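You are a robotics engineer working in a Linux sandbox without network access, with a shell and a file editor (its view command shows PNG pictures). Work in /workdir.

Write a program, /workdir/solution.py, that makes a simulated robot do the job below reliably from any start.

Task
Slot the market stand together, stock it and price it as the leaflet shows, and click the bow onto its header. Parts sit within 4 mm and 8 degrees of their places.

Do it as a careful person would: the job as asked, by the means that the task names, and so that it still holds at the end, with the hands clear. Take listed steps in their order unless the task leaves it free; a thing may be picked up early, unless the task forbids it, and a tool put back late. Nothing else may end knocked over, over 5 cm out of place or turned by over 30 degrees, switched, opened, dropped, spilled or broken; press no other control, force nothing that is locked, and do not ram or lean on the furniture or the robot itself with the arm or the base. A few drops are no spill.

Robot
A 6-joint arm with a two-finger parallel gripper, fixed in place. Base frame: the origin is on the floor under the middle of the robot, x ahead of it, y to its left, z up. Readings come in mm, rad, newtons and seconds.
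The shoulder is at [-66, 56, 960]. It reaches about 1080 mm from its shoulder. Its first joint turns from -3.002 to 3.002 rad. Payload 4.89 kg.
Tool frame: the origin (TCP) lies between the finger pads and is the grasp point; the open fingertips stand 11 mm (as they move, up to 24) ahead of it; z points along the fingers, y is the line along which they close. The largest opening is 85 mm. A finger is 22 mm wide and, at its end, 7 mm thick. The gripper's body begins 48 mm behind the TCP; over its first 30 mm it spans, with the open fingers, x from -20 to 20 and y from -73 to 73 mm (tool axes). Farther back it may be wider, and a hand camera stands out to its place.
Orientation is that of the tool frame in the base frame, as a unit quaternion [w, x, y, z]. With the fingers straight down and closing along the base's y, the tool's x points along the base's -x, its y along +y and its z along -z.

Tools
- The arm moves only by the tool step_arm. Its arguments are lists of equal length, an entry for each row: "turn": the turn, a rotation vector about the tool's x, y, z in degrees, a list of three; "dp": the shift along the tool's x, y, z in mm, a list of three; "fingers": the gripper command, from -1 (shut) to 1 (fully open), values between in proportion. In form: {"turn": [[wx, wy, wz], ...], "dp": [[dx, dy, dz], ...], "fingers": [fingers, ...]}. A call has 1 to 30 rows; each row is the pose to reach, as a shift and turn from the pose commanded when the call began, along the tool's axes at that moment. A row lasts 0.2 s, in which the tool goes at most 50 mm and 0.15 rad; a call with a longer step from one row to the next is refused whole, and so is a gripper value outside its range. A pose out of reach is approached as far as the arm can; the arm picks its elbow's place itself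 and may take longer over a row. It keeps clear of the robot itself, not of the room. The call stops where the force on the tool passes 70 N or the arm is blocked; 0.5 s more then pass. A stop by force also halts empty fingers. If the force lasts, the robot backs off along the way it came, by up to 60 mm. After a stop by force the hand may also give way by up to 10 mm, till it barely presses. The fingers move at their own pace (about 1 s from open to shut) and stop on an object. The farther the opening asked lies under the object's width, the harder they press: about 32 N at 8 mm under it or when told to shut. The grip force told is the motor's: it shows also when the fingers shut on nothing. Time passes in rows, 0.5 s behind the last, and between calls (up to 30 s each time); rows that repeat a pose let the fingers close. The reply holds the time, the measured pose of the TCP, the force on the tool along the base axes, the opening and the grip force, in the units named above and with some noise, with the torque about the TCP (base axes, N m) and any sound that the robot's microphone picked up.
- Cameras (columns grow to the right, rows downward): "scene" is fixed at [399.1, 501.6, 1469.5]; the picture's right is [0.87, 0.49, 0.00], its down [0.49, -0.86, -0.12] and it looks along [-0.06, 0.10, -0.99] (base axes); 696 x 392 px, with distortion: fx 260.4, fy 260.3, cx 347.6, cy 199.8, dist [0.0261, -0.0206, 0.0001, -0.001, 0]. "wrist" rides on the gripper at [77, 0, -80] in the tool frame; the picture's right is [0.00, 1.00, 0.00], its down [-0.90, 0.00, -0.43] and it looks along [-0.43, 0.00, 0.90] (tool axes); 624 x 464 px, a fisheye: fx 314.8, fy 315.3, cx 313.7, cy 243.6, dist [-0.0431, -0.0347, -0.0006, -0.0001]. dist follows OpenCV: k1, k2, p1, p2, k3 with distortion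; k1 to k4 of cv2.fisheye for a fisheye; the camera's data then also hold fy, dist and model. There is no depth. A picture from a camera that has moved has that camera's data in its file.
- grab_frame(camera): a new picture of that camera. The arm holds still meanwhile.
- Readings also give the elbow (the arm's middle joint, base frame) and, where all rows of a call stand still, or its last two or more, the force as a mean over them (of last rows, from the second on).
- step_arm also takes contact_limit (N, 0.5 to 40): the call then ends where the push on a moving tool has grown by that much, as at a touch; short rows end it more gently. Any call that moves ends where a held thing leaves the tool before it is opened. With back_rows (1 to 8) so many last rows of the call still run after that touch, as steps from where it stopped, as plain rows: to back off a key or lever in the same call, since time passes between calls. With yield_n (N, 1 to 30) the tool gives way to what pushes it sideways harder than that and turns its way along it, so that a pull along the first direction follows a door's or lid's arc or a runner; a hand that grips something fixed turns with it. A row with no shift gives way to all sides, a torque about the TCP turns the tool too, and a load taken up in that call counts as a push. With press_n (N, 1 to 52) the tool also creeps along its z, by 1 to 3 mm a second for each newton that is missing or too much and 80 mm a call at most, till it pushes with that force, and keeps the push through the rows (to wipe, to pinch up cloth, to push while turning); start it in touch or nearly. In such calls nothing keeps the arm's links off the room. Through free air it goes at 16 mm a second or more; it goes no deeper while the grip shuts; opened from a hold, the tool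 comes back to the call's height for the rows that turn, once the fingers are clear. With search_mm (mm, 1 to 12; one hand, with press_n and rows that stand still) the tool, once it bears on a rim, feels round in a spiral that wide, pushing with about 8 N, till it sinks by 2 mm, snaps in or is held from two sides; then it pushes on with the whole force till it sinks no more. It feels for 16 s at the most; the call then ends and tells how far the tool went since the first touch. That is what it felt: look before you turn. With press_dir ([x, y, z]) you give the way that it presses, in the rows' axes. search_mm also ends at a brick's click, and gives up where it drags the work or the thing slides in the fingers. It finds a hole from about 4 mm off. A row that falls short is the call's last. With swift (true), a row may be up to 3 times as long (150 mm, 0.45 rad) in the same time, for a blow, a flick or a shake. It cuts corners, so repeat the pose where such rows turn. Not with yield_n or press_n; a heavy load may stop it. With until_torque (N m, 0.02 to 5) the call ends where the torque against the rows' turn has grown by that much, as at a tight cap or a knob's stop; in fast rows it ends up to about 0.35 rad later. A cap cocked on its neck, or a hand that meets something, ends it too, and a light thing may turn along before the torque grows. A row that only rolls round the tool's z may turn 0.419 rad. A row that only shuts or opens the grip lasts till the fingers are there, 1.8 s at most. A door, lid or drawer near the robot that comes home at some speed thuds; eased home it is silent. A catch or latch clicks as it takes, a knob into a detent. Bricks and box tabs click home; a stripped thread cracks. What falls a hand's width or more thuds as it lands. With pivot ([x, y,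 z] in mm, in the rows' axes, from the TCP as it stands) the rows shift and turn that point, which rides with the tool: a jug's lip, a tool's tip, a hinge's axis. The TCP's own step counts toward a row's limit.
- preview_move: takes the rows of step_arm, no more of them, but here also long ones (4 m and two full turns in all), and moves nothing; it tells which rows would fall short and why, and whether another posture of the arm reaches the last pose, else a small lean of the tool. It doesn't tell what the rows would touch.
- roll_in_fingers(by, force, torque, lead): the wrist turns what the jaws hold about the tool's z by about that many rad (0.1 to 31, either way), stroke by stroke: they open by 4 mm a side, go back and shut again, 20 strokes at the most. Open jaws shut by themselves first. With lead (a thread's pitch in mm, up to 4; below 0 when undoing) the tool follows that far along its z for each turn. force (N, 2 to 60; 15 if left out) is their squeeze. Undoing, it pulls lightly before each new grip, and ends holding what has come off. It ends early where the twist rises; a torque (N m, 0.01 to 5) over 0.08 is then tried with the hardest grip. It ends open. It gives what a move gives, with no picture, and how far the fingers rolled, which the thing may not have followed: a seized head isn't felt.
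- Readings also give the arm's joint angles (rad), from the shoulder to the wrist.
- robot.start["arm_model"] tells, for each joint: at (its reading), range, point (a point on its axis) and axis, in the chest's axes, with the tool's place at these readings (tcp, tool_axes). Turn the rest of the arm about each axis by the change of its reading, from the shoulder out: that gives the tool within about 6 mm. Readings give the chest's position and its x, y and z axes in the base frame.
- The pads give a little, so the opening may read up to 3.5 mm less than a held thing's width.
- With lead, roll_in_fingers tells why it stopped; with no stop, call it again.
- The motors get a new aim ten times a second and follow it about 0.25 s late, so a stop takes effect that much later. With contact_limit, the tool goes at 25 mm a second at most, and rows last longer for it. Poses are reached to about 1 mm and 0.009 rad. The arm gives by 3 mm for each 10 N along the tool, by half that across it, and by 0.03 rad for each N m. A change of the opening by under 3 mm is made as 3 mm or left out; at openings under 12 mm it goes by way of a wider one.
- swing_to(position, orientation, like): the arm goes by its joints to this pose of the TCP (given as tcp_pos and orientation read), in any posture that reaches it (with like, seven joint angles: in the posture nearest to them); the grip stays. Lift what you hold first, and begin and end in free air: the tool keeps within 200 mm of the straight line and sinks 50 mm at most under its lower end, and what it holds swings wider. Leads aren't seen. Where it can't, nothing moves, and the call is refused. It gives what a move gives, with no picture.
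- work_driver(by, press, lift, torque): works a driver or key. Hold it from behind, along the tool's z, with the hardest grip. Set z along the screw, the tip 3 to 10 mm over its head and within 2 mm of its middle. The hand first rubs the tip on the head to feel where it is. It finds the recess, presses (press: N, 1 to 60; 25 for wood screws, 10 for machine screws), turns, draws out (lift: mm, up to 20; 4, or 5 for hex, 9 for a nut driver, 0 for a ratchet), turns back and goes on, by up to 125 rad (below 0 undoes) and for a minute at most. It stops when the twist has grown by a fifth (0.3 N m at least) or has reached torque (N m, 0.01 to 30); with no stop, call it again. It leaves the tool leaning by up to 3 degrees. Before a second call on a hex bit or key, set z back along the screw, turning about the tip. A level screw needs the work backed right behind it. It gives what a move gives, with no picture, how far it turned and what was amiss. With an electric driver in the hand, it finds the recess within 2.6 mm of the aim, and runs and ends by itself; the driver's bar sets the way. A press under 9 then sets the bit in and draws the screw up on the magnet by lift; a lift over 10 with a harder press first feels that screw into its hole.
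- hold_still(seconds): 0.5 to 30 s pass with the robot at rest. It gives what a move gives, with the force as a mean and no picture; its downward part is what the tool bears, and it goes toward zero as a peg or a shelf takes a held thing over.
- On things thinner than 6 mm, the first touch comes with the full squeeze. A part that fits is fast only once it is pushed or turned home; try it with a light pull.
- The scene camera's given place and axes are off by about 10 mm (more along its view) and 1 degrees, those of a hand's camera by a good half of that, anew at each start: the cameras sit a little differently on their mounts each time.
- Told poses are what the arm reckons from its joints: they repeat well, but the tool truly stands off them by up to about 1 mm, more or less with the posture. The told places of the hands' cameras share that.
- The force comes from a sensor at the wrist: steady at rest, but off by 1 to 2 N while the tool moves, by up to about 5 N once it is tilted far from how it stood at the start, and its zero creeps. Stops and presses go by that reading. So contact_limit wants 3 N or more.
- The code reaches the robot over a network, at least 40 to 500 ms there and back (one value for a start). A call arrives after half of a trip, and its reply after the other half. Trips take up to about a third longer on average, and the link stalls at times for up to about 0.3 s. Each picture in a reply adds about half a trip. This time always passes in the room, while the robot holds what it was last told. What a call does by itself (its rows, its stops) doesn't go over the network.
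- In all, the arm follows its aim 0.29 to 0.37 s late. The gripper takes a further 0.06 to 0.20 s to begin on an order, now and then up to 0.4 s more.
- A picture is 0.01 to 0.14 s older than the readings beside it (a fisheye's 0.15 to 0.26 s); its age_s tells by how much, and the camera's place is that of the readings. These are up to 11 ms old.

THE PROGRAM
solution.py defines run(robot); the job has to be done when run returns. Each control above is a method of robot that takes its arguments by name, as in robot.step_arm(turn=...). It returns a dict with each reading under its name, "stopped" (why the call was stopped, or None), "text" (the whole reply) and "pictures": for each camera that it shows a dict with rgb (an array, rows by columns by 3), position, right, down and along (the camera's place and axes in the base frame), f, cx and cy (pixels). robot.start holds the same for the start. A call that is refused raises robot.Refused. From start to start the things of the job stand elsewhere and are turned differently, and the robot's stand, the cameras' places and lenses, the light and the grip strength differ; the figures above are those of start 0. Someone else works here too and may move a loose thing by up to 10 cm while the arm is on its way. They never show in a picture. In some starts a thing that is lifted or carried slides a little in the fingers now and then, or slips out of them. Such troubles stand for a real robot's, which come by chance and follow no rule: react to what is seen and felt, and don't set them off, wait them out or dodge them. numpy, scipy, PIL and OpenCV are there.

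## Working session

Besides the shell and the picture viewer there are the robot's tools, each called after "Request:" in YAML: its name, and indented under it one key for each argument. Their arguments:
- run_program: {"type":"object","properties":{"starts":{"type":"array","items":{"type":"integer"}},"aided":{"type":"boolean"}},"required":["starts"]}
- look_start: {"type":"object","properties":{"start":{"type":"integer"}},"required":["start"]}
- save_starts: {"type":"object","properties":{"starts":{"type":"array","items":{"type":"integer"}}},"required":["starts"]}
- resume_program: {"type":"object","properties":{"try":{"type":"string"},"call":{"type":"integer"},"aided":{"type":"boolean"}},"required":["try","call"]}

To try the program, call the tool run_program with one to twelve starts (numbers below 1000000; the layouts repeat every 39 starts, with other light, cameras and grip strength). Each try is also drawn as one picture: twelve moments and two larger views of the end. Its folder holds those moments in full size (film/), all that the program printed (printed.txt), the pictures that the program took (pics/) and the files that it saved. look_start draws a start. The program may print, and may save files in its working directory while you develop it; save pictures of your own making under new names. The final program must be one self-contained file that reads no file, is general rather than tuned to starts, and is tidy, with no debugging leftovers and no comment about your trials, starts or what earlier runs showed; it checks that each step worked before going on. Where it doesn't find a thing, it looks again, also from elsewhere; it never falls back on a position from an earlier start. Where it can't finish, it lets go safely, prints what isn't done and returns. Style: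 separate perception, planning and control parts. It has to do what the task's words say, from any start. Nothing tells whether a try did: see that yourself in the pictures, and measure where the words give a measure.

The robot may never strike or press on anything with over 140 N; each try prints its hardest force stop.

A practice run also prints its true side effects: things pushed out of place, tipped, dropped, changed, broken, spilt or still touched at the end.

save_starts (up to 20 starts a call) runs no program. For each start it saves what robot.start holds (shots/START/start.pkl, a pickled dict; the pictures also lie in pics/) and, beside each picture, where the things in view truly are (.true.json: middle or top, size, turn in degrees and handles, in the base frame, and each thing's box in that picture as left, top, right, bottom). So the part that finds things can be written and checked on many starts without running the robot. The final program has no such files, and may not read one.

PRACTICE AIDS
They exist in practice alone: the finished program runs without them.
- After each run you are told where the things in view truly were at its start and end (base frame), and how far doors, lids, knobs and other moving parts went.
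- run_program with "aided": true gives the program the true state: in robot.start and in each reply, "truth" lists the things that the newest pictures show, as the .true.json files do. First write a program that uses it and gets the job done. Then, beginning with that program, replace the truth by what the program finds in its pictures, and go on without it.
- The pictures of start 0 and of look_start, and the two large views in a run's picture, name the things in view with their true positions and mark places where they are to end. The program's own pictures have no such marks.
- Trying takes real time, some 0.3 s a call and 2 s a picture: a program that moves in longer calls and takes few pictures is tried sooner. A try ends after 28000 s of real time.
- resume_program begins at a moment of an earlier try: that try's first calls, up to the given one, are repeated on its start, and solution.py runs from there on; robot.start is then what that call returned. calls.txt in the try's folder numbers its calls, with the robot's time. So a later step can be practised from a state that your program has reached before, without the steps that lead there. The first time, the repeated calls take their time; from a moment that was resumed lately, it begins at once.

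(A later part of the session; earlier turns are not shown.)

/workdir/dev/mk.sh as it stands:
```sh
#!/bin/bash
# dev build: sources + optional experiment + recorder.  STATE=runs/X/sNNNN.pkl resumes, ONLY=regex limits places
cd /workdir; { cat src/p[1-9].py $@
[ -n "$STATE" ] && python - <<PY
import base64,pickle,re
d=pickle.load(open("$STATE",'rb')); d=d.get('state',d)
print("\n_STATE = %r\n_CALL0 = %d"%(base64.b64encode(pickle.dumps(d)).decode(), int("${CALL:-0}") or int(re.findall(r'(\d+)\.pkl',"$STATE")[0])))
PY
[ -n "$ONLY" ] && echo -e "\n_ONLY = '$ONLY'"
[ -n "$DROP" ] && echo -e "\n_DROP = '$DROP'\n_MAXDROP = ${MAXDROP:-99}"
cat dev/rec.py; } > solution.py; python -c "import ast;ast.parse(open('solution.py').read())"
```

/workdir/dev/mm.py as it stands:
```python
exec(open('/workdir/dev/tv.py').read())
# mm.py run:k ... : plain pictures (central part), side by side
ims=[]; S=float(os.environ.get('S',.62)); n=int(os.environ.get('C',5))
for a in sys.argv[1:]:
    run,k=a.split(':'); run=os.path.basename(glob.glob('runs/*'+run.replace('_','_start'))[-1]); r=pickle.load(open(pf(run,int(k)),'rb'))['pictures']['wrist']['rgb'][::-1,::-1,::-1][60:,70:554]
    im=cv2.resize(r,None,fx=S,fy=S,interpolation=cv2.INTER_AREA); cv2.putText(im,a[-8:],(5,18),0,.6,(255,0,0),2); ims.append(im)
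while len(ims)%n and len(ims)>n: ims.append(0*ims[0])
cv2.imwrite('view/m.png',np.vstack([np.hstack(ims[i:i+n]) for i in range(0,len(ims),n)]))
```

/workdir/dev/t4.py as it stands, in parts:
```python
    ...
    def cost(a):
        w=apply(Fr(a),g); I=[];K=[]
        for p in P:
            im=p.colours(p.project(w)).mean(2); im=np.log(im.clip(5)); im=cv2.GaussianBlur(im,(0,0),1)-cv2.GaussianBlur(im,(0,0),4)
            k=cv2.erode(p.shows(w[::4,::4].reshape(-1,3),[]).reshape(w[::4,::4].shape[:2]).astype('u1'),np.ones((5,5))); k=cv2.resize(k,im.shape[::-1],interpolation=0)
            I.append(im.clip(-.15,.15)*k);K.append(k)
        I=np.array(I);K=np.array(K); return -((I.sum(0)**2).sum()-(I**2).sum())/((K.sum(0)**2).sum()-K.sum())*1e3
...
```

```bash
cd /workdir; grep -n "lotion" runs/045_start5869/log.txt | cut -c1-170 | head -40; grep -n "DROP" -B3 -A28 runs/045_start5869/log.txt | grep -v confirm | cut -c1-150 | head -40; STATE=runs/045_start5747/p106.pkl CALL=601 ONLY='green card' dev/mk.sh
```

```text
27:  twin green candle 0.64 green lotion 0.33
31:  twin pink fizzer 0.63 pink lotion 0.31
33:  twin blue fizzer 0.69 blue lotion 0.34
36:  search blue lotion 0.67 0.60 [-39.7  55.2   8. ] [ 0.  0. 48.]
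37:  search pink lotion 0.74 0.74 [22.5 55.   8. ] [ 0.  0. 48.]
38:  search green lotion 0.70 0.65 [84.7 54.9  8. ] [ 0.  0. 48.]
287:FILL blue lotion after call 439
288:MOVE blue lotion cost 0.0 [ 0.  0. 27.] 0 54.0 [  0.  -0. -25.] 
290:  confirm blue lotion 0.47 0.65 [-1.   0.2  0. ] [ 0.  0. -0.]
292:  confirm blue lotion 0.41 0.72 [-0.3  0.4  0. ] [ 0.  0. -0.]
293:  confirm blue lotion 0.41 0.69 [ 0.1 -0.2  0. ] [ 0.  0. -0.]
294:  gripped blue lotion 40.0 [0.3 0.3 0.5] [-0.1 -0.1  0.1]
302:DROP blue lotion [-79.   59.5 138.1] [-0.2  0.1  0. ]
303:SET blue lotion it slipped out of the fingers
309:  search blue lotion 0.71 0.76 [-411.7   28.4   23.2] [ 41.3 144.5  96.2]
314:  search blue lotion 0.44 0.44 [-413.3   17.5   31.3] [ 35.1 130.9 116.8]
328:SET blue lotion there is no way to take it
333:  search blue lotion 0.38 0.80 [-399.9   66.8    0. ] [ 0.  0. 48.]
338:  search blue lotion 0.00 0.00 0.0
343:  search blue lotion 0.00 0.00 0.0
348:  search blue lotion 0.60 0.00 [-407.8   18.1   32.4] [ -32.3 -133.3 -114.2]
349:SET blue lotion it was not found
350:FILL pink lotion after call 553
351:MOVE pink lotion cost 0.0 [ 0.  0. 27.] 0 54.0 [  0.  -0. -28.] 
353:  confirm pink lotion 0.46 0.7 [-1.3 -0.1 -0. ] [ 0.  0. -0.]
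355:  confirm pink lotion 0.43 0.77 [-0.1  0.6  0. ] [ 0.  0. -0.]
356:  confirm pink lotion 0.42 0.73 [ 0.  -0.2  0. ] [ 0.  0. -0.]
357:  gripped pink lotion 40.0 [-0.2  0.3  0.9] [-0.1  0.1  0.1]
367:  misfit pink lotion 0.51 0.7 [0.1 2.1 0.7] [ 2.  -0.1  0. ]
368:  confirm pink lotion 0.46 0.7 [-0.4  1.3 -0. ] [ 0.  0. -0.]
369:FILL green lotion after call 584
370:MOVE green lotion cost 0.1 [ 0.  0. 27.] 0 54.0 [  0.  -0. -41.] 
372:  confirm green lotion 0.49 0.65 [-1.4  0.2 -0. ] [ 0.  0. -0.]
374:  confirm green lotion 0.45 0.73 [-0.6  0.2  0. ] [ 0.  0. -0.]
375:  confirm green lotion 0.43 0.69 [ 0.2 -0.2  0. ] [ 0.  0. -0.]
376:  gripped green lotion 40.0 [ 0.5 -0.  -0.2] [0. 0. 0.]
386:  misfit green lotion 0.52 0.64 [-0.2  2.2  0.7] [1.8 0.7 0. ]
387:  confirm green lotion 0.48 0.63 [0.3 1.4 0. ] [ 0.  0. -0.]
501:  misfit pink lotion 0.64 0.77 [-0.5  2.4  0.8] [ 2.3  0.6 -0. ]
502:  misfit green lotion 0.63 0.65 [0.  3.5 1.1] [ 3.2  0.4 -0. ]
300-  place moved [ 0.7 -0.5  0. ] [ 0.  0. -0.]
301-!! call 460 700.4 [444.3, 738.5, 962.9] 24.4 stopped in row 3: the held thing left the tool; the commanded pose is now the measured one
302:DROP blue lotion [-79.   59.5 138.1] [-0.2  0.1  0. ]
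303-SET blue lotion it slipped out of the fingers
304-!! call 462 704.6 [429.0, 712.6, 1116.5] 85.3 heard: thud
305-   pic 80 call 465 t 706.5
306-   pic 81 call 469 t 711.2
307-   pic 82 call 473 t 717.0
308-  follow tray 0.75 0.75 [-0.6 -0.2 -0. ] [ 0.   0.  -0.1]
309-  search blue lotion 0.71 0.76 [-411.7   28.4   23.2] [ 41.3 144.5  96.2]
310-   pic 83 call 477 t 723.8
311-   pic 84 call 481 t 728.8
312-   pic 85 call 485 t 733.8
313-   pic 86 call 489 t 738.5
314-  search blue lotion 0.44 0.44 [-413.3   17.5   31.3] [ 35.1 130.9 116.8]
315-final review
316-   pic 87 call 493 t 746.0
317-   pic 88 call 497 t 753.7
318-   pic 89 call 501 t 758.1
319-  follow base 0.70 0.70 [ 0.1  0.2 -0. ] [0.  0.  0.1]
320-  misfit name strip 0.83 0.87 [ 0.  -0.2  1. ] [-0.3 -0.2  0. ]
321-  misfit back shelf 0.87 None [ 0.4 -0.1  0.1] [ 0.   0.  -0.1]
322-  misfit pink fizzer 0.73 0.99 [ 0.2 -1.1  1.6] [-1.   0.1 60. ]
323-  misfit blue fizzer 0.76 0.99 [0.1 0.2 0.2] [ -0.4   0.8 -90. ]
324-  misfit yellow fizzer 0.80 0.99 [0.3 0.7 1.6] [ 0.6  0.2 60. ]
325-  misfit green candle 0.69 0.88 [-0.4 -0.6  0.1] [-0.2 -0.5 -0.1]
326-  misfit orange candle 0.64 0.57 [-0.5 -0.7  0.2] [-0.7  0.  -0.1]
327-  misfit purple candle 0.73 0.83 [-0.6 -1.   0.1] [-0.8  0.6 -0. ]
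328-SET blue lotion there is no way to take it
329-   pic 90 call 505 t 768.3
330-   pic 91 call 509 t 773.3
```

Request:
resume_program:
  try: "045_start5747"
  call: 601

```text
start 5747: the program ran to its end; ended at 1228 s after 115 calls; force stops 0; side effects: none; picture: runs/052_start5747/film.png
truly, at the start (base frame, mm): plywood stand base middle [399.0, 659.0, 769.0], turned -45.0 degrees; stepped side middle [527.0, 538.0, 884.0], turned -47.0 degrees; stepped side middle [552.0, 512.0, 884.0], turned -47.0 degrees; pink header board middle [739.0, 562.0, 799.0], turned -47.0 degrees; teal name strip middle [718.0, 542.0, 781.0], turned -47.0 degrees; white stand shelf middle [122.0, 822.0, 783.0], turned -45.0 degrees; pink bath fizzer middle [598.0, 399.0, 790.0], turned -47.0 degrees; blue bath fizzer middle [640.0, 353.0, 790.0], turned -47.0 degrees; yellow bath fizzer middle [555.0, 444.0, 790.0], turned -47.0 degrees; yellow price card middle [550.0, 368.0, 792.0], turned -47.0 degrees; white stand shelf middle [182.0, 882.0, 783.0], turned -45.0 degrees; green votive candle middle [688.0, 399.0, 793.0], turned -47.0 degrees; orange votive candle middle [603.0, 489.0, 793.0], turned -47.0 degrees; purple votive candle middle [646.0, 444.0, 793.0], turned -47.0 degrees; green price card middle [590.0, 326.0, 792.0], turned -47.0 degrees; white stand shelf middle [243.0, 943.0, 783.0], turned -45.0 degrees
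truly, at the end (base frame, mm): plywood stand base middle [399.0, 659.0, 769.0], turned -45.0 degrees; stepped side middle [478.0, 580.0, 883.0], turned -46.0 degrees; stepped side middle [320.0, 739.0, 883.0], turned -45.0 degrees; pink header board middle [739.0, 563.0, 799.0], turned -47.0 degrees; teal name strip middle [325.0, 587.0, 794.0], turned -45.0 degrees; white stand shelf middle [354.0, 616.0, 815.0], turned -45.0 degrees; pink bath fizzer middle [299.0, 672.0, 835.0], turned 16.0 degrees; blue bath fizzer middle [336.0, 635.0, 835.0], turned -13.0 degrees; yellow bath fizzer middle [373.0, 596.0, 835.0], turned -15.0 degrees; yellow price card middle [404.0, 555.0, 836.0], turned -45.0 degrees; white stand shelf middle [398.0, 658.0, 850.0], turned -45.0 degrees; green votive candle middle [344.0, 713.0, 872.0], turned -44.0 degrees; orange votive candle middle [380.0, 676.0, 872.0], turned -47.0 degrees; purple votive candle middle [417.0, 639.0, 872.0], turned -51.0 degrees; green price card middle [448.0, 597.0, 871.0], turned -45.0 degrees; white stand shelf middle [442.0, 702.0, 885.0], turned -45.0 degrees
calls 716 pics 14 cpu 5 time 1227.5
```

```bash
cd /workdir && grep -v "pic \|confirm" runs/052_start5747/log.txt | cut -c1-150 | head -26; sed -n '294,301p' runs/045_start5869/log.txt | cut -c1-150; S=.9 C=3 python dev/mm.py 045_5869:80 045_5869:82 045_5869:83 045_5869:85 045_5869:87 045_5869:89; STATE=runs/045_start5827/p103.pkl CALL=586 ONLY='yellow card' dev/mk.sh
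```

```text
FILL green card after call 601
  follow tray 0.79 0.79 [0.  0.5 0. ] [ 0.  0. -0.]
  search green card 0.81 0.89 [-36.9 -63.6   9.5] [ -1.6 127.4 127.1]
  search green card 0.72 0.85 [-36.8 -63.4   9.5] [   0.8 -127.  -126.3]
MOVE green card TIP
  brink [-49.4 163.9   0.4] [  0.   0. -89.]
  search green card 0.82 0.83 [141.2   5.    9. ] [ 70.1 -70.7 -74. ]
  brink [-3.   9.4 -0. ] [ 0.   0.  -3.2]
  search green card 0.76 0.84 [149.5  10.    9.8] [-68.5 -70.3  66.4]
  brink [1.1 1.2 0. ] [ 0.   0.  -0.6]
  search green card 0.81 0.78 [151.9   9.8   8.7] [ 69.3 -68.5 -69.1]
  brink [-0.5 -1.2  0. ] [0.  0.  0.6]
  search green card 0.77 0.81 [150.   10.3   8.8] [-68.8 -69.2  70. ]
  brink [0.1 0.7 0. ] [0.  0.  0.4]
  tip 0.7 [-0.2 -0.5  0.1] [ 0.  -0.  -0.3] [ 0.1 -0.8  0.4]
  gripped green card 1.9 [ 0.5 -0.1  0.4] [-0.1 -0.1  0.1]
  place moved [ 0.5 -0.8  0. ] [ 0.   0.  -0.1]
  seat 0 left 0.5 [1.2 0.5 0.4]
    firm 0.5 [ 1.3  0.2 -0.1]
  misfit green card 0.84 0.81 [ 0.5 -0.7  0.1] [-1.7 -0.1  0.1]
  gripped blue lotion 40.0 [0.3 0.3 0.5] [-0.1 -0.1  0.1]
   pic 78 call 453 t 687.3
  in hand 0.50 [-1.4 -0.2 15.7] [ 0.1 -4.5 -0. ] 0.21 0.24 0.49 0.50
   pic 79 call 459 t 699.0
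  in hand 0.45 [-0.  -0.1  0.2] [ 0.  -0.4  0. ] 0.45 0.48
  confirm back shelf 0.82 None [ 0.3 -0.1  0. ] [0. 0. 0.]
  place moved [ 0.7 -0.5  0. ] [ 0.  0. -0.]
!! call 460 700.4 [444.3, 738.5, 962.9] 24.4 stopped in row 3: the held thing left the tool; the commanded pose is now the measured one
```

Request:
resume_program:
  try: "045_start5827"
  call: 586

```text
start 5827: the program ran to its end; ended at 1049 s after 92 calls; force stops 0; side effects: none; picture: runs/053_start5827/film.png
truly, at the start (base frame, mm): plywood stand base middle [398.0, 661.0, 769.0], turned -45.0 degrees; stepped side middle [522.0, 534.0, 884.0], turned -45.0 degrees; stepped side middle [548.0, 508.0, 884.0], turned -45.0 degrees; pink header board middle [733.0, 564.0, 799.0], turned -45.0 degrees; teal name strip middle [713.0, 543.0, 781.0], turned -45.0 degrees; white stand shelf middle [133.0, 808.0, 783.0], turned -44.0 degrees; pink bath fizzer middle [597.0, 396.0, 790.0], turned -45.0 degrees; blue bath fizzer middle [641.0, 352.0, 790.0], turned -45.0 degrees; yellow bath fizzer middle [553.0, 440.0, 790.0], turned -45.0 degrees; yellow price card middle [550.0, 364.0, 792.0], turned -45.0 degrees; white stand shelf middle [192.0, 869.0, 783.0], turned -44.0 degrees; green votive candle middle [687.0, 399.0, 793.0], turned -45.0 degrees; orange votive candle middle [600.0, 486.0, 793.0], turned -45.0 degrees; purple votive candle middle [643.0, 443.0, 793.0], turned -45.0 degrees; green price card middle [591.0, 323.0, 792.0], turned -45.0 degrees; white stand shelf middle [251.0, 930.0, 783.0], turned -44.0 degrees
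truly, at the end (base frame, mm): plywood stand base middle [398.0, 661.0, 769.0], turned -45.0 degrees; stepped side middle [478.0, 582.0, 883.0], turned -45.0 degrees; stepped side middle [318.0, 740.0, 883.0], turned -45.0 degrees; pink header board middle [733.0, 565.0, 799.0], turned -45.0 degrees; teal name strip middle [324.0, 587.0, 794.0], turned -45.0 degrees; white stand shelf middle [353.0, 616.0, 815.0], turned -45.0 degrees; pink bath fizzer middle [298.0, 672.0, 835.0], turned 16.0 degrees; blue bath fizzer middle [335.0, 635.0, 835.0], turned -103.0 degrees; yellow bath fizzer middle [373.0, 598.0, 835.0], turned 16.0 degrees; yellow price card middle [403.0, 556.0, 836.0], turned -45.0 degrees; white stand shelf middle [397.0, 660.0, 850.0], turned -45.0 degrees; green votive candle middle [342.0, 714.0, 872.0], turned -45.0 degrees; orange votive candle middle [379.0, 677.0, 872.0], turned -46.0 degrees; purple votive candle middle [416.0, 641.0, 872.0], turned -47.0 degrees; green price card middle [592.0, 325.0, 792.0], turned -45.0 degrees; white stand shelf middle [441.0, 703.0, 885.0], turned -44.0 degrees
calls 678 pics 12 cpu 5 time 1048.3
```

View /workdir/view/m.png

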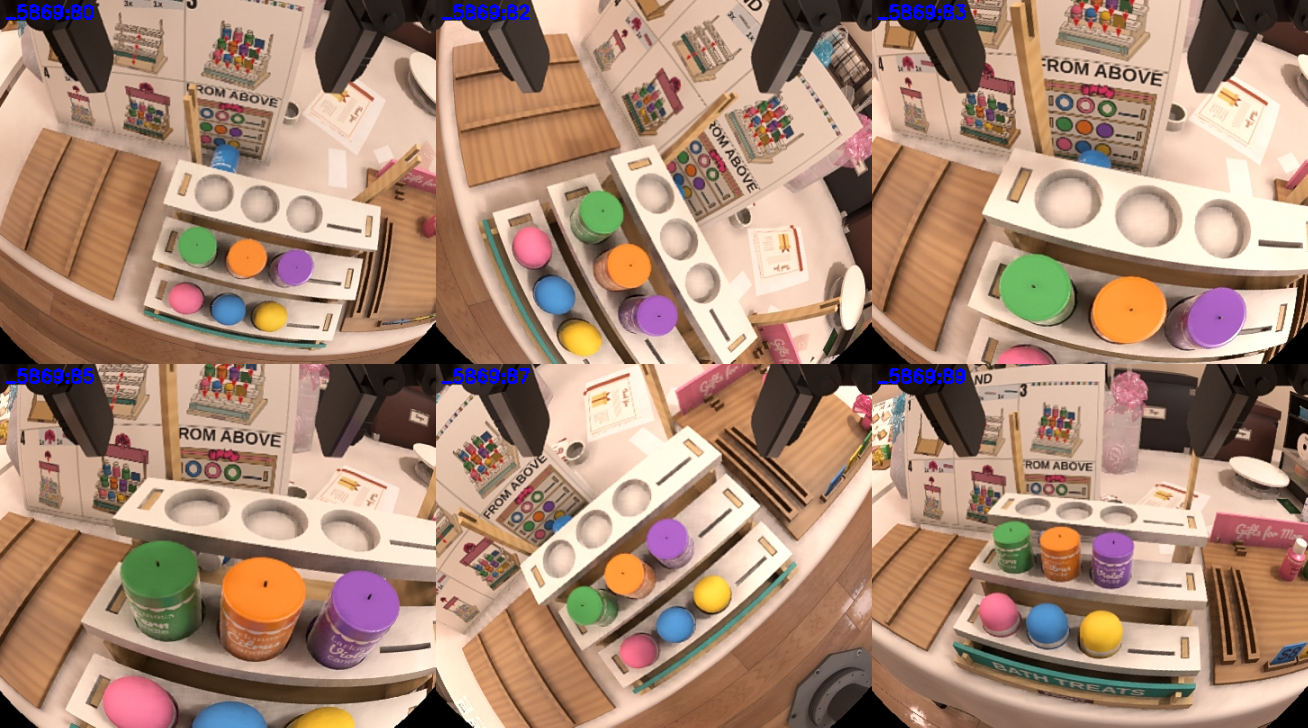

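```bash
cd /workdir && cat > dev/t50.py <<'EOF'
import sys,re,glob
for d in sorted(sum([glob.glob('runs/%s_start*'%b) for b in sys.argv[1:]],[])):
    moves=[]; cur=None
    for l in open(d+'/log.txt'):
        s=l.strip()
        if s.startswith('MOVE'): cur=[re.sub(r' cost.*','',s[5:]),[],'',0]; moves.append(cur)
        elif cur and s.startswith('in hand'):
            v=[float(x) for x in re.findall(r'-?\d+\.\d*',s)]
            cur[1].append('%.2f(%.0f,%.0f,%.0f°)'%(v[0],v[1],v[3],v[5])); cur[3]=max(cur[3],abs(v[3]),abs(v[1]))
        elif cur and s.startswith('seat') and not cur[2]: cur[2]='seat'
        elif cur and s.startswith('DROP'): cur[2]+=' DROP '+re.sub(r'\s+',' ',s[s.index('['):s.index(']')+1])
    for m in moves:
        if 'DROP' in m[2] or (m[3]>5 and 'bow' not in m[0]): print(d[5:].replace('_start',':'),m[0],' '.join(m[1][:4]),m[2])
EOF
python dev/t50.py 040 044 045 | cut -c1-150
```

```text
040:3917 name strip 0.78(-0,-0,-0°) 0.83(-0,-7,0°) 0.52(-0,0,-0°) 0.57(0,-1,0°) seat
040:3999 pink fizzer 0.60(1,-1,2°)  DROP [143.7 -63. 83.9]
040:3999 orange candle 0.63(0,-0,-1°)  DROP [180.8 3.2 81.4]
040:3999 green lotion 0.44(-0,-0,0°)  DROP [141.4 33. 156.9]
040:4040 name strip 0.61(0,0,-0°) 0.75(-0,-6,0°) 0.62(-0,-0,0°) 0.61(0,-0,0°) seat
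040:4166 name strip 0.56(0,0,-0°) 0.73(-0,-7,1°) 0.64(0,1,-0°) 0.60(-0,-1,0°) seat
040:4291 left side 0.77(0,11,0°) 0.65(0,0,0°) seat
044:5101 bow   DROP [ 465.4 -128.5 31.1]
044:5101 header 0.79(0,6,-0°) 0.87(0,0,0°) 0.88(0,0,0°) seat
044:5148 right side 0.62(0,-1,0°)  DROP [213.7 7.4 42. ]
044:5148 back shelf 0.79(-0,-0,0°)  DROP [-259.1 -26.9 110.8]
044:5189 middle shelf 0.73(-0,0,0°)  DROP [-260.6 -40.5 84.1]
044:5189 green lotion 0.56(2,14,-2°) 0.53(-0,-0,-0°) seat
044:5189 header 0.61(0,1,-0°) 0.79(-0,6,-1°) 0.61(0,-2,0°) 0.57(0,0,-0°) seat
044:5229 middle shelf 0.76(-0,-0,0°)  DROP [-219.3 -57.4 105.3]
044:5229 green candle 0.63(-1,0,-0°)  DROP [218.1 -69. 41.6]
044:5229 blue lotion 0.49(-0,-0,0°)  DROP [201.2 47.1 79.4]
044:5309 right side 0.75(1,13,0°) 0.72(-0,0,-0°) seat
044:5309 header 0.76(4,16,-0°) 0.77(0,1,-0°) 0.79(-0,0,-0°) 0.78(-0,-0,-0°) seat
044:5349 middle shelf 0.74(-0,-0,0°)  DROP [-273.9 -29.6 92.1]
045:5627 middle shelf   DROP [-305.6 -93.4 32.7]
045:5627 purple candle 0.50(-1,0,-1°)  DROP [350. -6.7 34.4]
045:5667 left side 0.78(-0,-1,0°)  DROP [195.9 -23.1 41.8]
045:5667 green card   DROP [281. -34.1 43. ]
045:5747 green card   DROP [240.6 -13.5 43.5]
045:5827 right side 0.75(2,11,-0°) 0.73(-0,0,0°) seat
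045:5827 blue fizzer 0.47(-0,-0,-1°)  DROP [324.7 -47.5 46.4]
045:5827 yellow card   DROP [315.6 -53. 43.7]
045:5869 purple candle 0.59(-0,0,-1°) 0.48(1,22,1°) seat
045:5869 blue lotion 0.50(-1,16,-4°) 0.45(-0,0,-0°)  DROP [-79. 59.5 138.1]
045:5869 header 0.81(3,16,-1°) 0.76(0,-0,0°) 0.69(-1,-0,-1°) seat
045:5909 pink lotion 0.51(0,-0,-0°)  DROP [185.6 42. 116.6]
```

```bash
cd /workdir; cat dev/mk.sh; wc -l src/*; cat dev/rec.py; ls runs | tail -5
```

```text
#!/bin/bash
# dev build: sources + optional experiment + recorder.  STATE=runs/X/sNNNN.pkl resumes, ONLY=regex limits places
cd /workdir; { cat src/p[1-9].py $@
[ -n "$STATE" ] && python - <<PY
import base64,pickle,re
d=pickle.load(open("$STATE",'rb')); d=d.get('state',d)
print("\n_STATE = %r\n_CALL0 = %d"%(base64.b64encode(pickle.dumps(d)).decode(), int("${CALL:-0}") or int(re.findall(r'(\d+)\.pkl',"$STATE")[0])))
PY
[ -n "$ONLY" ] && echo -e "\n_ONLY = '$ONLY'"
[ -n "$DROP" ] && echo -e "\n_DROP = '$DROP'\n_MAXDROP = ${MAXDROP:-99}"
cat dev/rec.py; } > solution.py; python -c "import ast;ast.parse(open('solution.py').read())"
    87 src/p1.py
   275 src/p2.py
   679 src/p3.py
   366 src/p4.py
    64 src/p5.py
   601 src/p6.py
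  2072 total


# ---- development recorder ----
import pickle as _pickle, re as _re, base64 as _b64, os as _os
_LOG = open('log.txt', 'w')
def note(*a):
    print(*a, file=_LOG); _LOG.flush()
np.set_printoptions(suppress=True, precision=1, linewidth=200)
def show(T, ref=np.eye(4)):
    D = inv(ref) @ T; return '%s %s' % (D[:3, 3].round(1), rotation_between(np.eye(4), D).round(1))
class _Recorder:
    def __init__(s, robot):
        s.r = robot; s.start = robot.start; s.Refused = robot.Refused; s.last = robot.start; s.n = 0; s.k = globals().get('_CALL0', 0)
        s.f = open('steps.txt', 'w'); s.truth = robot.start.get('truth'); s.hook = globals().get('_HOOK')
        s.dropped = set(); s.random = np.random.default_rng(int(abs(robot.start['pictures']['wrist']['position'][0]) * 1000))
    def step_arm(s, **kw):
        if s.hook: kw = s.hook(s, kw) or kw
        w, drop = s.worker, False
        if w and w.held and '_DROP' in globals() and _re.search(_DROP, w.held.name) and w.held.name not in s.dropped and len(kw['dp']) > 3 \
                and 'contact_limit' not in kw and 'press_n' not in kw and s.random.random() < len(kw['dp']) / 22 and len(s.dropped) < globals().get('_MAXDROP', 99):
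            k = int(s.random.integers(1, len(kw['dp']))); s.dropped.add(w.held.name); drop = True
            kw = {key: (v + v[-1:] * 4)[:k + 4] for key, v in kw.items()}; kw['fingers'][k:] = [min(1, (w.arm.width + 25) / 42.5 - 1)] * 4
        s.last = r = s.r.step_arm(**kw); s.k += 1
        if drop: r = dict(r, stopped='the held thing left the tool'); note('INDUCED', w.held.name)
        print(s.k, r['time'], 'rows', len(kw['dp']), np.round(kw['dp'][-1], 1), np.round(kw['turn'][-1], 1), round(kw['fingers'][-1], 2),
              {k: v for k, v in kw.items() if k not in ('dp', 'turn', 'fingers', 'press_dir')} or '', '->', r['tcp_pos'], r['wrist_force'], r['moment'], r['grip_width'], r['finger_force'], (r['stopped'] or '')[:50], np.round(r['joint angles'], 2).tolist(), r['elbow'], file=s.f, flush=True)
        for l in r['text'].split('\n'):
            if not _re.match('hardest|stops so|time|tcp_pos|orient|wrist_force|moment|grip_w|finger_f|joint|elbow|chest|mean f', l) and 'changed by as much' not in l:
                note('!! call', s.k, r['time'], r['tcp_pos'], r['grip_width'], l[:200])
        return r
    def grab_frame(s, camera):
        r = s.r.grab_frame(camera=camera); s.k += 1
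        w, x, y, z = s.last['orientation']; s.truth = r.get('truth')
        d = dict(r); d['pose'] = (np.array(s.last['tcp_pos']), Rotation.from_quat([x, y, z, w]).as_matrix(), s.last['grip_width'])
        if s.worker: d['state'] = _state(s.worker)
        _pickle.dump(d, open('p%03d.pkl' % s.n, 'wb')); note('   pic', s.n, 'call', s.k, 't', s.last['time']); s.n += 1
        return r
    worker = None
def _state(w):
    c = w.scene
    return dict(mount=c.camera.mount, white=c.camera.white, poses=[t.pose for t in c.things], opening=w.arm.opening, home=w.tray_home, astray=[t.astray for t in c.things],
                placed=[None if p.part is None else c.parts.index(p.part) for p in c.places],
                extra={k: v for k, v in vars(c).items() if k in globals().get('_KEEP', ('homes', 'clutter'))})
def _restore(w, d):
    c = w.scene; c.camera.mount, c.camera.white, w.arm.opening = d['mount'], d['white'], d['opening']
    for t, p in zip(c.things, d['poses']): t.pose = p
    for p, k in zip(c.places, d['placed']): p.part = None if k is None else c.parts[k]
    w.tray_home = d.get('home', c.tray.pose)
    for t, a in zip(c.things, d.get('astray', ())): t.astray = a
_init, _fill, _survey = Worker.__init__, Worker.fill, Worker.survey
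def _winit(w, robot):
    _init(w, robot); robot.worker = w
def _wfill(w, place):
    if not _re.search(globals().get('_ONLY', ''), place.name): return 'skipped'
    _pickle.dump(_state(w), open('s%04d.pkl' % w.robot.k, 'wb')); note('FILL', place.name, 'after call', w.robot.k)
    return _fill(w, place)
def _wsurvey(w, *a):
    if '_STATE' in globals(): _restore(w, _pickle.loads(_b64.b64decode(_STATE)))
    else: _survey(w, *a)
Worker.__init__, Worker.fill, Worker.survey = _winit, _wfill, _wsurvey
_review = Worker.review
def _wreview(w):
    if '_ONLY' not in globals(): note('final review'); _review(w)
Worker.review = _wreview
_run = run
def run(robot):
    import time, traceback
    t0 = time.process_time(); r = _Recorder(robot)
    try: _run(r)
    except Exception: note(traceback.format_exc()); print(traceback.format_exc()[-500:])
    if r.worker: _pickle.dump(_state(r.worker), open('s%04d.pkl' % r.k, 'wb'))
    print('calls', r.k, 'pics', r.n, 'cpu', round(time.process_time() - t0), 'time', r.last['time'])
if '_ONLY' in globals():
    _build = Worker.build
    Worker.build = lambda w: {k: v for k, v in _build(w).items() if _re.search(_ONLY, k)}
049_start5667
050_start5667
051_start5667
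052_start5747
053_start5827
```

```bash
cd /workdir; cat src/p1.py src/p2.py
```

```text
"""Builds, stocks and prices the market stand as its leaflet shows, and clicks the bow on.

Lengths are in mm and angles in degrees. A pose is a 4 x 4 matrix in the robot's base frame.
A part's own frame has its origin in the middle of its underside; once the part is in the
stand, x points to the stand's right, y to its back and z up.
"""
import collections
import contextlib
import functools
import itertools
import math

import cv2
import numpy as np
from scipy import ndimage
from scipy.spatial.transform import Rotation

# ======================================================================================
# Geometry
# ======================================================================================

X, Y, Z = np.eye(3)
inv = np.linalg.inv


def unit(v):
    v = np.asarray(v, float)
    return v / np.maximum(np.linalg.norm(v, axis=-1, keepdims=True), 1e-9)


def pose_of(axes, origin):
    pose = np.tile(np.eye(4), np.shape(axes)[:-2] + (1, 1))
    pose[..., :3, :3], pose[..., :3, 3] = axes, origin
    return pose


def shift(*offset):
    return pose_of(np.eye(3), np.ravel(offset))


def turn(axis, degrees):
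    return pose_of(Rotation.from_rotvec(np.multiply(axis, math.radians(degrees))).as_matrix(), 0)


def twist(step):
    """The small motion with this shift (mm) and rotation vector (degrees)."""
    return pose_of(Rotation.from_rotvec(np.radians(step[..., 3:])).as_matrix(), step[..., :3])


def apply(pose, points):
    return np.asarray(points, float) @ pose[:3, :3].T + pose[:3, 3]


def apply_all(poses, points):
    return points @ np.swapaxes(poses[..., :3, :3], -1, -2) + poses[..., None, :3, 3]


def rotation_between(a, b):
    """The rotation vector (degrees) that turns pose a into pose b, along a's axes."""
    return np.degrees(Rotation.from_matrix(a[:3, :3].T @ b[:3, :3]).as_rotvec())


def distance(a, b):
    return float(np.linalg.norm(a[:3, 3] - b[:3, 3]))


def angle(a, b):
    return float(np.linalg.norm(rotation_between(a, b)))


def blend(a, b, share):
    axes = (a @ turn(rotation_between(a, b), share))[:3, :3]
    return pose_of(axes, a[:3, 3] + share * (b[:3, 3] - a[:3, 3]))


def yaw_of(pose):
    return math.degrees(math.atan2(pose[1, 0], pose[0, 0]))


def lean_of(pose):
    return math.degrees(math.acos(np.clip(pose[2, 2], -1, 1)))


def at_height(pose, z):
    return shift(Z * (z - pose[2, 3])) @ pose


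# ======================================================================================
# The kit: shapes of its parts, and their places as the leaflet shows them
# ======================================================================================

TABLE = 760.0


def box(x0, x1, y0, y1, z0, z1):
    """A solid is two opposite corners and the number of axes in which it is round."""
    return [x0, y0, z0, x1, y1, z1, 0]


def drum(radius, z0, z1):
    return [-radius, -radius, z0, radius, radius, z1, 2]


def ball(x, y, z, radius):
    return [x - radius, y - radius, z - radius, x + radius, y + radius, z + radius, 3]


def loop(corners, dark=0):
    """Edge samples (point, tangent, direction to the darker side) round a polygon."""
    corners = np.asarray(corners, float)
    return np.vstack([line(a, b, dark * np.cross(Z, unit(b - a)))
                      for a, b in zip(corners, np.roll(corners, -1, 0))])


def line(a, b, dark=(0, 0, 0)):
    a, b = np.asarray(a, float), np.asarray(b, float)
    length = np.linalg.norm(b - a)
    count = max(3, int(1.4 * math.sqrt(length)))
    points = a + np.outer(np.linspace(0, 1, count + 2)[1:-1], b - a)
    return np.hstack([points, np.tile(np.r_[unit(b - a), dark], (count, 1))])


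def rectangle(x, y, z, width, depth, dark=0):
    return loop([(x + i * width / 2, y + j * depth / 2, z)
                 for i, j in ((-1, -1), (1, -1), (1, 1), (-1, 1))], dark)


def circle(x, y, z, radius, dark=0, count=32):
    around = np.arange(count) * 2 * math.pi / count
    out = np.column_stack([np.cos(around), np.sin(around), 0 * around])
    return np.hstack([out * radius + (x, y, z), np.cross(Z, out), -dark * out])


def plate(outline, thickness, normal):
    """The edges of an upright plate whose outline is given as (along, up) pairs."""
    along, half = (Y if normal[0] else X), normal * thickness / 2
    corners = np.array([a * along + z * Z for a, z in outline])
    return np.vstack([loop(corners - half), loop(corners + half)]
                     + [line(c - half, c + half) for c in corners])


def slab(width, depth, height):
    return plate([(-width / 2, 0), (width / 2, 0), (width / 2, height), (-width / 2, height)], depth, Y)


def surface_points(solid, spacing):
    low, high, round_in = np.asarray(solid[:3], float), np.asarray(solid[3:6], float), int(solid[6])
    ticks = [np.linspace(a, b, int((b - a) / spacing) + 2) for a, b in zip(low, high)]
    grid = np.stack(np.meshgrid(*ticks), -1).reshape(-1, 3)
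    points = grid[((grid == low) | (grid == high)).any(1)] - (low + high) / 2
    if round_in:
        points[:, :round_in] = unit(points[:, :round_in]) * np.abs(points[:, :round_in]).max(1, keepdims=True)
    return points + (low + high) / 2


def scattered(points, count):
    """So many of the points, each as far as can be from those before it."""
    chosen, gaps = [], np.full(len(points), np.inf)
    for _ in range(count):
        chosen.append(points[gaps.argmax()])
        gaps = np.minimum(gaps, np.linalg.norm(points - chosen[-1], axis=1))
    return np.array(chosen)


def inside(points, solids, margin=0):
    """Which points lie within the bounds of one of the solids."""
    return ((points[:, None] > solids[:, :3] - margin) & (points[:, None] < solids[:, 3:6] + margin)).all(2).any(1)


def blocked(eye, points, solids):
    """Which of the sight lines from eye to points pass through one of the solids."""
    way = (points - eye)[:, None]
    way = np.where(np.abs(way) < 1e-6, 1e-6, way)
    low, high = (solids[:, :3] + 0.3 - eye) / way, (solids[:, 3:6] - 0.3 - eye) / way
    first, last = np.minimum(low, high).max(2), np.maximum(low, high).min(2)
    if solids[:, 6].any():
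        rounded = np.arange(3) < solids[:, 6:]
        start, way = (eye - (solids[:, :3] + solids[:, 3:6]) / 2) * rounded, way * rounded
        pace = (way ** 2).sum(2) + 1e-12
        nearest = -(way * start).sum(2) / pace
        spread = nearest ** 2 - ((start ** 2).sum(1) - ((solids[:, 3] - solids[:, 0]) / 2 - 0.4) ** 2) / pace
        spread = np.sign(spread) * np.sqrt(np.abs(spread))
        first, last = np.maximum(first, nearest - spread), np.minimum(last, nearest + spread)
    return ((first < last) & (first < 1) & (last > 0)).any(1)


class Shape:
    """Solids, their sharp edges, and the round walls and balls that show as contours.

    Its spots are a sample of points just under the surface; they are coloured up to the height of a cap.
    """

    def __init__(self, solids, edges, walls=(), cap=math.inf):
        self.solids, self.edges, self.walls = np.array(solids, float), np.vstack(edges), walls
        self.low, self.high = self.solids[:, :3].min(0), self.solids[:, 3:6].max(0)
        self.middle, self.small = (self.low + self.high) / 2, (self.high - self.low).max() < 100
        self.hulls = [surface_points(solid, 6) for solid in self.solids]
        self.skin = np.vstack(self.hulls)
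        spots = scattered(self.skin, 100)
        self.spots = spots + 1.5 * np.sign(self.middle - spots) * (self.high - self.low > 8)
        self.cap, self.coloured = cap, self.spots[:, 2] < cap

    def outline(self, eye):
        """The edge samples, with the contours as they are seen from this point.

        An edge beyond a face that is seen nearly edge-on is left out, as it is easily taken for the near one.
        """
        edges, out = self.edges, math.hypot(eye[0], eye[1])
        for axis in np.flatnonzero(self.high - self.low < 8):
            grazed = 0.2 * np.linalg.norm(eye - self.middle) * np.eye(3)[axis]
            edges = edges[~blocked(eye + grazed, edges[:, :3], self.solids) & ~blocked(eye - grazed, edges[:, :3], self.solids)]
        edges = [edges]
        for (radius, z0, z1), sign in itertools.product(self.walls, (-1, 1)):
            if out > radius + 3:
                bearing = math.atan2(eye[1], eye[0]) + sign * math.acos(radius / out)
                foot = radius * np.array([math.cos(bearing), math.sin(bearing), 0])
                edges.append(line(foot + z0 * Z, foot + z1 * Z))
        for solid in self.solids[self.solids[:, 6] == 3]:
            centre, radius = (solid[:3] + solid[3:6]) / 2, (solid[3] - solid[0]) / 2
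            near, sight = radius / max(np.linalg.norm(eye - centre), radius + 1), unit(eye - centre)
            across = unit(np.cross(sight, Z) + 1e-6 * X)
            ring = circle(0, 0, radius * near, radius * math.sqrt(1 - near ** 2), count=int(radius ** 2 / 10) + 3)
            ring = (ring.reshape(-1, 3) @ np.array([across, np.cross(sight, across), sight])).reshape(-1, 9)
            ring[:, :3] += centre
            edges.append(ring[~blocked(eye, 3 * ring[:, :3] - 2 * eye, self.solids)])
        return np.vstack(edges)


SIDE_X = 112.0                      # the sides stand this far left and right of the middle
SHELF_Y = (-64.4, -2.7, 59.0)       # front, middle and back shelf
STEP_Z = (41.0, 76.0, 111.0)        # the steps that they rest on, above a side's underside
RISER_Y = (-101.4, -34.0, 28.2, 93.4)
STRIP_Y, HEADER_Y = -105.0, 103.0
SIDE_Z = 7.0                        # a side's underside above the base's
WELL_X, WELL_Z = (-78.75, -26.25, 26.25), 4.0
CARD_X, CARD_Y = 78.2, -8.0


def side_shape():
    outline = [(-80, 0), (-80, 11), (-114.3, 11), (-114.3, 33), (-108.6, 33), (-108.6, 22), (-101.4, 22)]
    solids = [box(-3, 3, -80, 80, 0, 11), box(-3, 3, -114.3, 112.6, 11, 22), box(-3, 3, -114.3, -108.6, 22, 33),
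              box(-3, 3, 93.4, 112.6, 22, 206.5), box(-3, 3, 93.4, 99.4, 206.5, 231),
              box(-3, 3, 106.6, 112.6, 206.5, 231)]
    for y, z, front, back in zip(SHELF_Y, STEP_Z, RISER_Y, RISER_Y[1:]):
        outline += [(front, z), (y - 12, z), (y - 12, z + 12), (y + 12, z + 12), (y + 12, z), (back, z)]
        solids += [box(-3, 3, front, back, 22, z), box(-3, 3, y - 12, y + 12, z, z + 12)]
    outline += [(93.4, 231), (99.4, 231), (99.4, 206.5), (106.6, 206.5), (106.6, 231), (112.6, 231),
                (112.6, 11), (80, 11), (80, 0)]
    return Shape(solids, [plate(outline, 6, X)])


def board_shape(height, notch):
    """The name strip or the header: a board with a notch underneath for each side."""
    outline = [(-128, height), (-128, 0)]
    for x in (-SIDE_X, SIDE_X):
        outline += [(x - 3.6, 0), (x - 3.6, notch), (x + 3.6, notch), (x + 3.6, 0)]
    return Shape([box(-128, 128, -3, 3, 0, height)], [plate(outline + [(128, 0), (128, height)], 6, Y)])


def clip_shape(width=17.6):
    """The bow's clip; it narrows with the bow when that is squeezed."""
    return Shape([box(-width / 2, width / 2, -6.1, 6.1, 0, 27.5)],
                 [slab(width, 12.2, 27.5), rectangle(0, 0, 11.5, width, 12.2)])


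BASE = Shape([box(-135, 135, -116, 116, 0, 18)],
             [slab(270, 232, 18)] + [rectangle(x, 0, 18, 9, 164, dark=1) for x in (-SIDE_X, SIDE_X)])
SIDE = side_shape()
STRIP = board_shape(26, 8)
HEADER = board_shape(62, 12)
SHELF = Shape([box(-128, 128, -28, 28, 0, 14)],
              [slab(256, 56, 14), rectangle(CARD_X, CARD_Y, 14, 47, 5, dark=1)]
              + [rectangle(x, 0, 14, 9, 27, dark=1) for x in (-SIDE_X, SIDE_X)]
              + [circle(x, 0, 14, 21.75, dark=1) for x in WELL_X])
CARD = Shape([box(-22, 22, -1, 1, 0, 48)], [slab(44, 2, 48)])
FIZZER = Shape([drum(20, 0, 24), ball(0, 0, 24, 20)], [circle(0, 0, 0, 20)], walls=[(20, 0, 24)])
CANDLE = Shape([drum(20, 0, 50)], [circle(0, 0, 0, 20), circle(0, 0, 49.5, 19.8)], walls=[(20, 0, 49)])
LOTION = Shape([drum(20, 0, 46), drum(15, 46, 50), drum(12, 50, 72)],
               [circle(0, 0, 0, 20), circle(0, 0, 46, 20), circle(0, 0, 71.5, 11.8), circle(0, 0, 52.5, 12.2)],
               walls=[(20, 0, 46), (12, 53, 71)], cap=52)
BOW = Shape(list(clip_shape().solids) + [ball(*lobe) for lobe in (
    (-30, 6, 20, 6), (-29, -5, 15, 5), (-29, 3, 39, 9), (-28, -1, 29, 11), (-26, -6, 49, 9), (-23, 0, 29, 10),
    (-23, -3, 52, 11), (-18, -2, 50, 10), (-17, -11, 58, 5), (-15, 1, 32, 8), (-10, 4, 57, 9), (-1, 3, 50, 9),
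    (0, 4, 60, 10), (1, 1, 43, 9), (3, -2, 31, 7), (12, 1, 48, 11), (14, 1, 55, 11), (18, 9, 55, 6), (21, 0, 33, 10),
    (25, -5, 51, 9), (26, 6, 25, 5), (26, -2, 44, 12), (29, 4, 36, 7), (31, -1, 27, 9), (32, 6, 20, 5))],
            [clip_shape().edges])

RACK_X, RACK_Y = (-127.9, -91.8), -31.6
HOLDER_X, HOLDER_Y = (-45.0, 12.0, 69.0), -134.2
STRIP_STORE, HEADER_STORE, STUB = (0, 109, 8), (0, 138, 8), (123.7, -112.0, 8)
TRAY = Shape([box(-144.7, 144.7, -149, 149, 0, 8), box(120.7, 126.7, -127, -97, 8, 26)]
             + [box(x - 9, x + 9, RACK_Y - 90, RACK_Y + 90, 8, 20) for x in RACK_X]
             + [box(x - 26.5, x + 26.5, HOLDER_Y - 6, HOLDER_Y + 6, 8, 21.5) for x in HOLDER_X]
             + [box(x - 10, x + 10, y - 8, y + 8, 8, 20) for x in (-70, 70) for y in (109, 138)],
             [slab(289.4, 298, 8), slab(6, 30, 18) + np.r_[STUB, np.zeros(6)]]
             + [rectangle(x, RACK_Y, 20, *size) for x in RACK_X for size in ((18, 180), (8.5, 164, 1))]
             + [rectangle(x, HOLDER_Y, 21.5, *size) for x in HOLDER_X for size in ((53, 12), (47, 5, 1))])


def leaflet_shape():
    """The leaflet leans back by 14 degrees; its printed frames help to find it."""
    sheet = np.vstack([rectangle(0, 156.5, 0, 420, 297), rectangle(134.5, 67.5, 0, 119, 105, dark=1),
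                       line((-200, 143, 0), (200, 143, 0)), line((-200, 274, 0), (200, 274, 0))]
                      + [line((x, 18, 0), (x, 274, 0)) for x in (-67, 67)]
                      + [circle(x, y, 0, 10, dark=1, count=8) for x in (100, 123, 146) for y in (39, 66, 93)])
    leaning = (sheet.reshape(-1, 3) @ turn(X, 76)[:3, :3].T).reshape(-1, 9)
    return Shape([box(-210, 210, z / 4 + 0.5, z / 4 + 8, z - 12, z) for z in range(12, 301, 12)], [leaning])


LEAFLET = leaflet_shape()


# How far a thing at rest strays from where it is expected: three shifts and three turns.
PLAY = {BASE: (3, 3, 0, 0, 0, 1), TRAY: (3, 3, 0, 0, 0, 1), SIDE: (2, 3, 0, 0, 1.5, 1), STRIP: (3, 2, 0, 1.5, 0, 1),
        HEADER: (3, 2, 0, 2, 0, 1), SHELF: (3, 3, 0, 0, 0, 1.5), CARD: (2, 2, 0, 3, 0, 2), BOW: (2, 1.5, 0.5, 1, 1, 1),
        FIZZER: (3, 3, 0, 0, 0, 0), CANDLE: (3, 3, 0, 0, 0, 0), LOTION: (3, 3, 0, 0, 0, 0)}
LYING_PLAY, FALLEN_PLAY = (3, 3, 1, 2, 2, 4), (4, 4, 4, 6, 6, 6)

# Where the tray holds things that can't stand by themselves.
RACKS = {SIDE: [shift(x, RACK_Y, 8) for x in RACK_X], STRIP: [shift(STRIP_STORE)], HEADER: [shift(HEADER_STORE)],
         CARD: [shift(x, HOLDER_Y, 8) for x in HOLDER_X],
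         BOW: [shift(STUB) @ shift(0, 0, 8.3) @ turn(Z, yaw) for yaw in (90, -90)]}

# The leaflet's shelves from front to back: the kind of goods, their colours from left to right, the card's colour.
STOCK = (("fizzer", FIZZER, ("pink", "blue", "yellow"), "yellow"),
         ("candle", CANDLE, ("green", "orange", "purple"), "green"),
         ("lotion", LOTION, ("blue", "pink", "green"), "blue"))


class Place:
    """Where a part belongs: on one other place's part, or across two of them."""

    def __init__(self, name, shape, colour, supports, offset):
        self.name, self.shape, self.colour, self.supports, self.offset = name, shape, colour, supports, offset
        self.part = None

    @property
    def pose(self):
        poses = [(place.pose if place.part is None else place.part.pose) for place in self.supports]
        if len(poses) == 1:
            return poses[0] @ shift(self.offset)
        left, right = (apply(pose, self.offset) for pose in poses)
        return shift((left + right) / 2) @ turn(Z, math.degrees(math.atan2(*(right - left)[1::-1])))


def leaflet_places(base):
    """All places, in the order of the leaflet's steps."""
    foot = Place("base", BASE, None, [], None)
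    foot.part = base
    sides = [Place(f"{name} side", SIDE, None, [foot], (x, 0, SIDE_Z))
             for name, x in (("left", -SIDE_X), ("right", SIDE_X))]
    strip = Place("name strip", STRIP, "teal", sides, (0, STRIP_Y, 14))
    shelves = [Place(f"{name} shelf", SHELF, None, sides, (0, y, z))
               for name, y, z in zip(("front", "middle", "back"), SHELF_Y, STEP_Z)]
    goods = [Place(f"{colour} {kind}", shape, colour, [shelf], (x, 0, WELL_Z + 1.2 * (shape is FIZZER)))
             for shelf, (kind, shape, colours, _) in zip(shelves, STOCK) for colour, x in zip(colours, WELL_X)]
    cards = [Place(f"{colour} card", CARD, colour, [shelf], (CARD_X, CARD_Y, WELL_Z))
             for shelf, (*_, colour) in zip(shelves, STOCK)]
    header = Place("header", HEADER, "pink", sides, (0, HEADER_Y, 194.5))
    return [*sides, strip, *shelves, *goods, *cards, header, Place("bow", BOW, "pink", [header], (0, 0, 51))]
```

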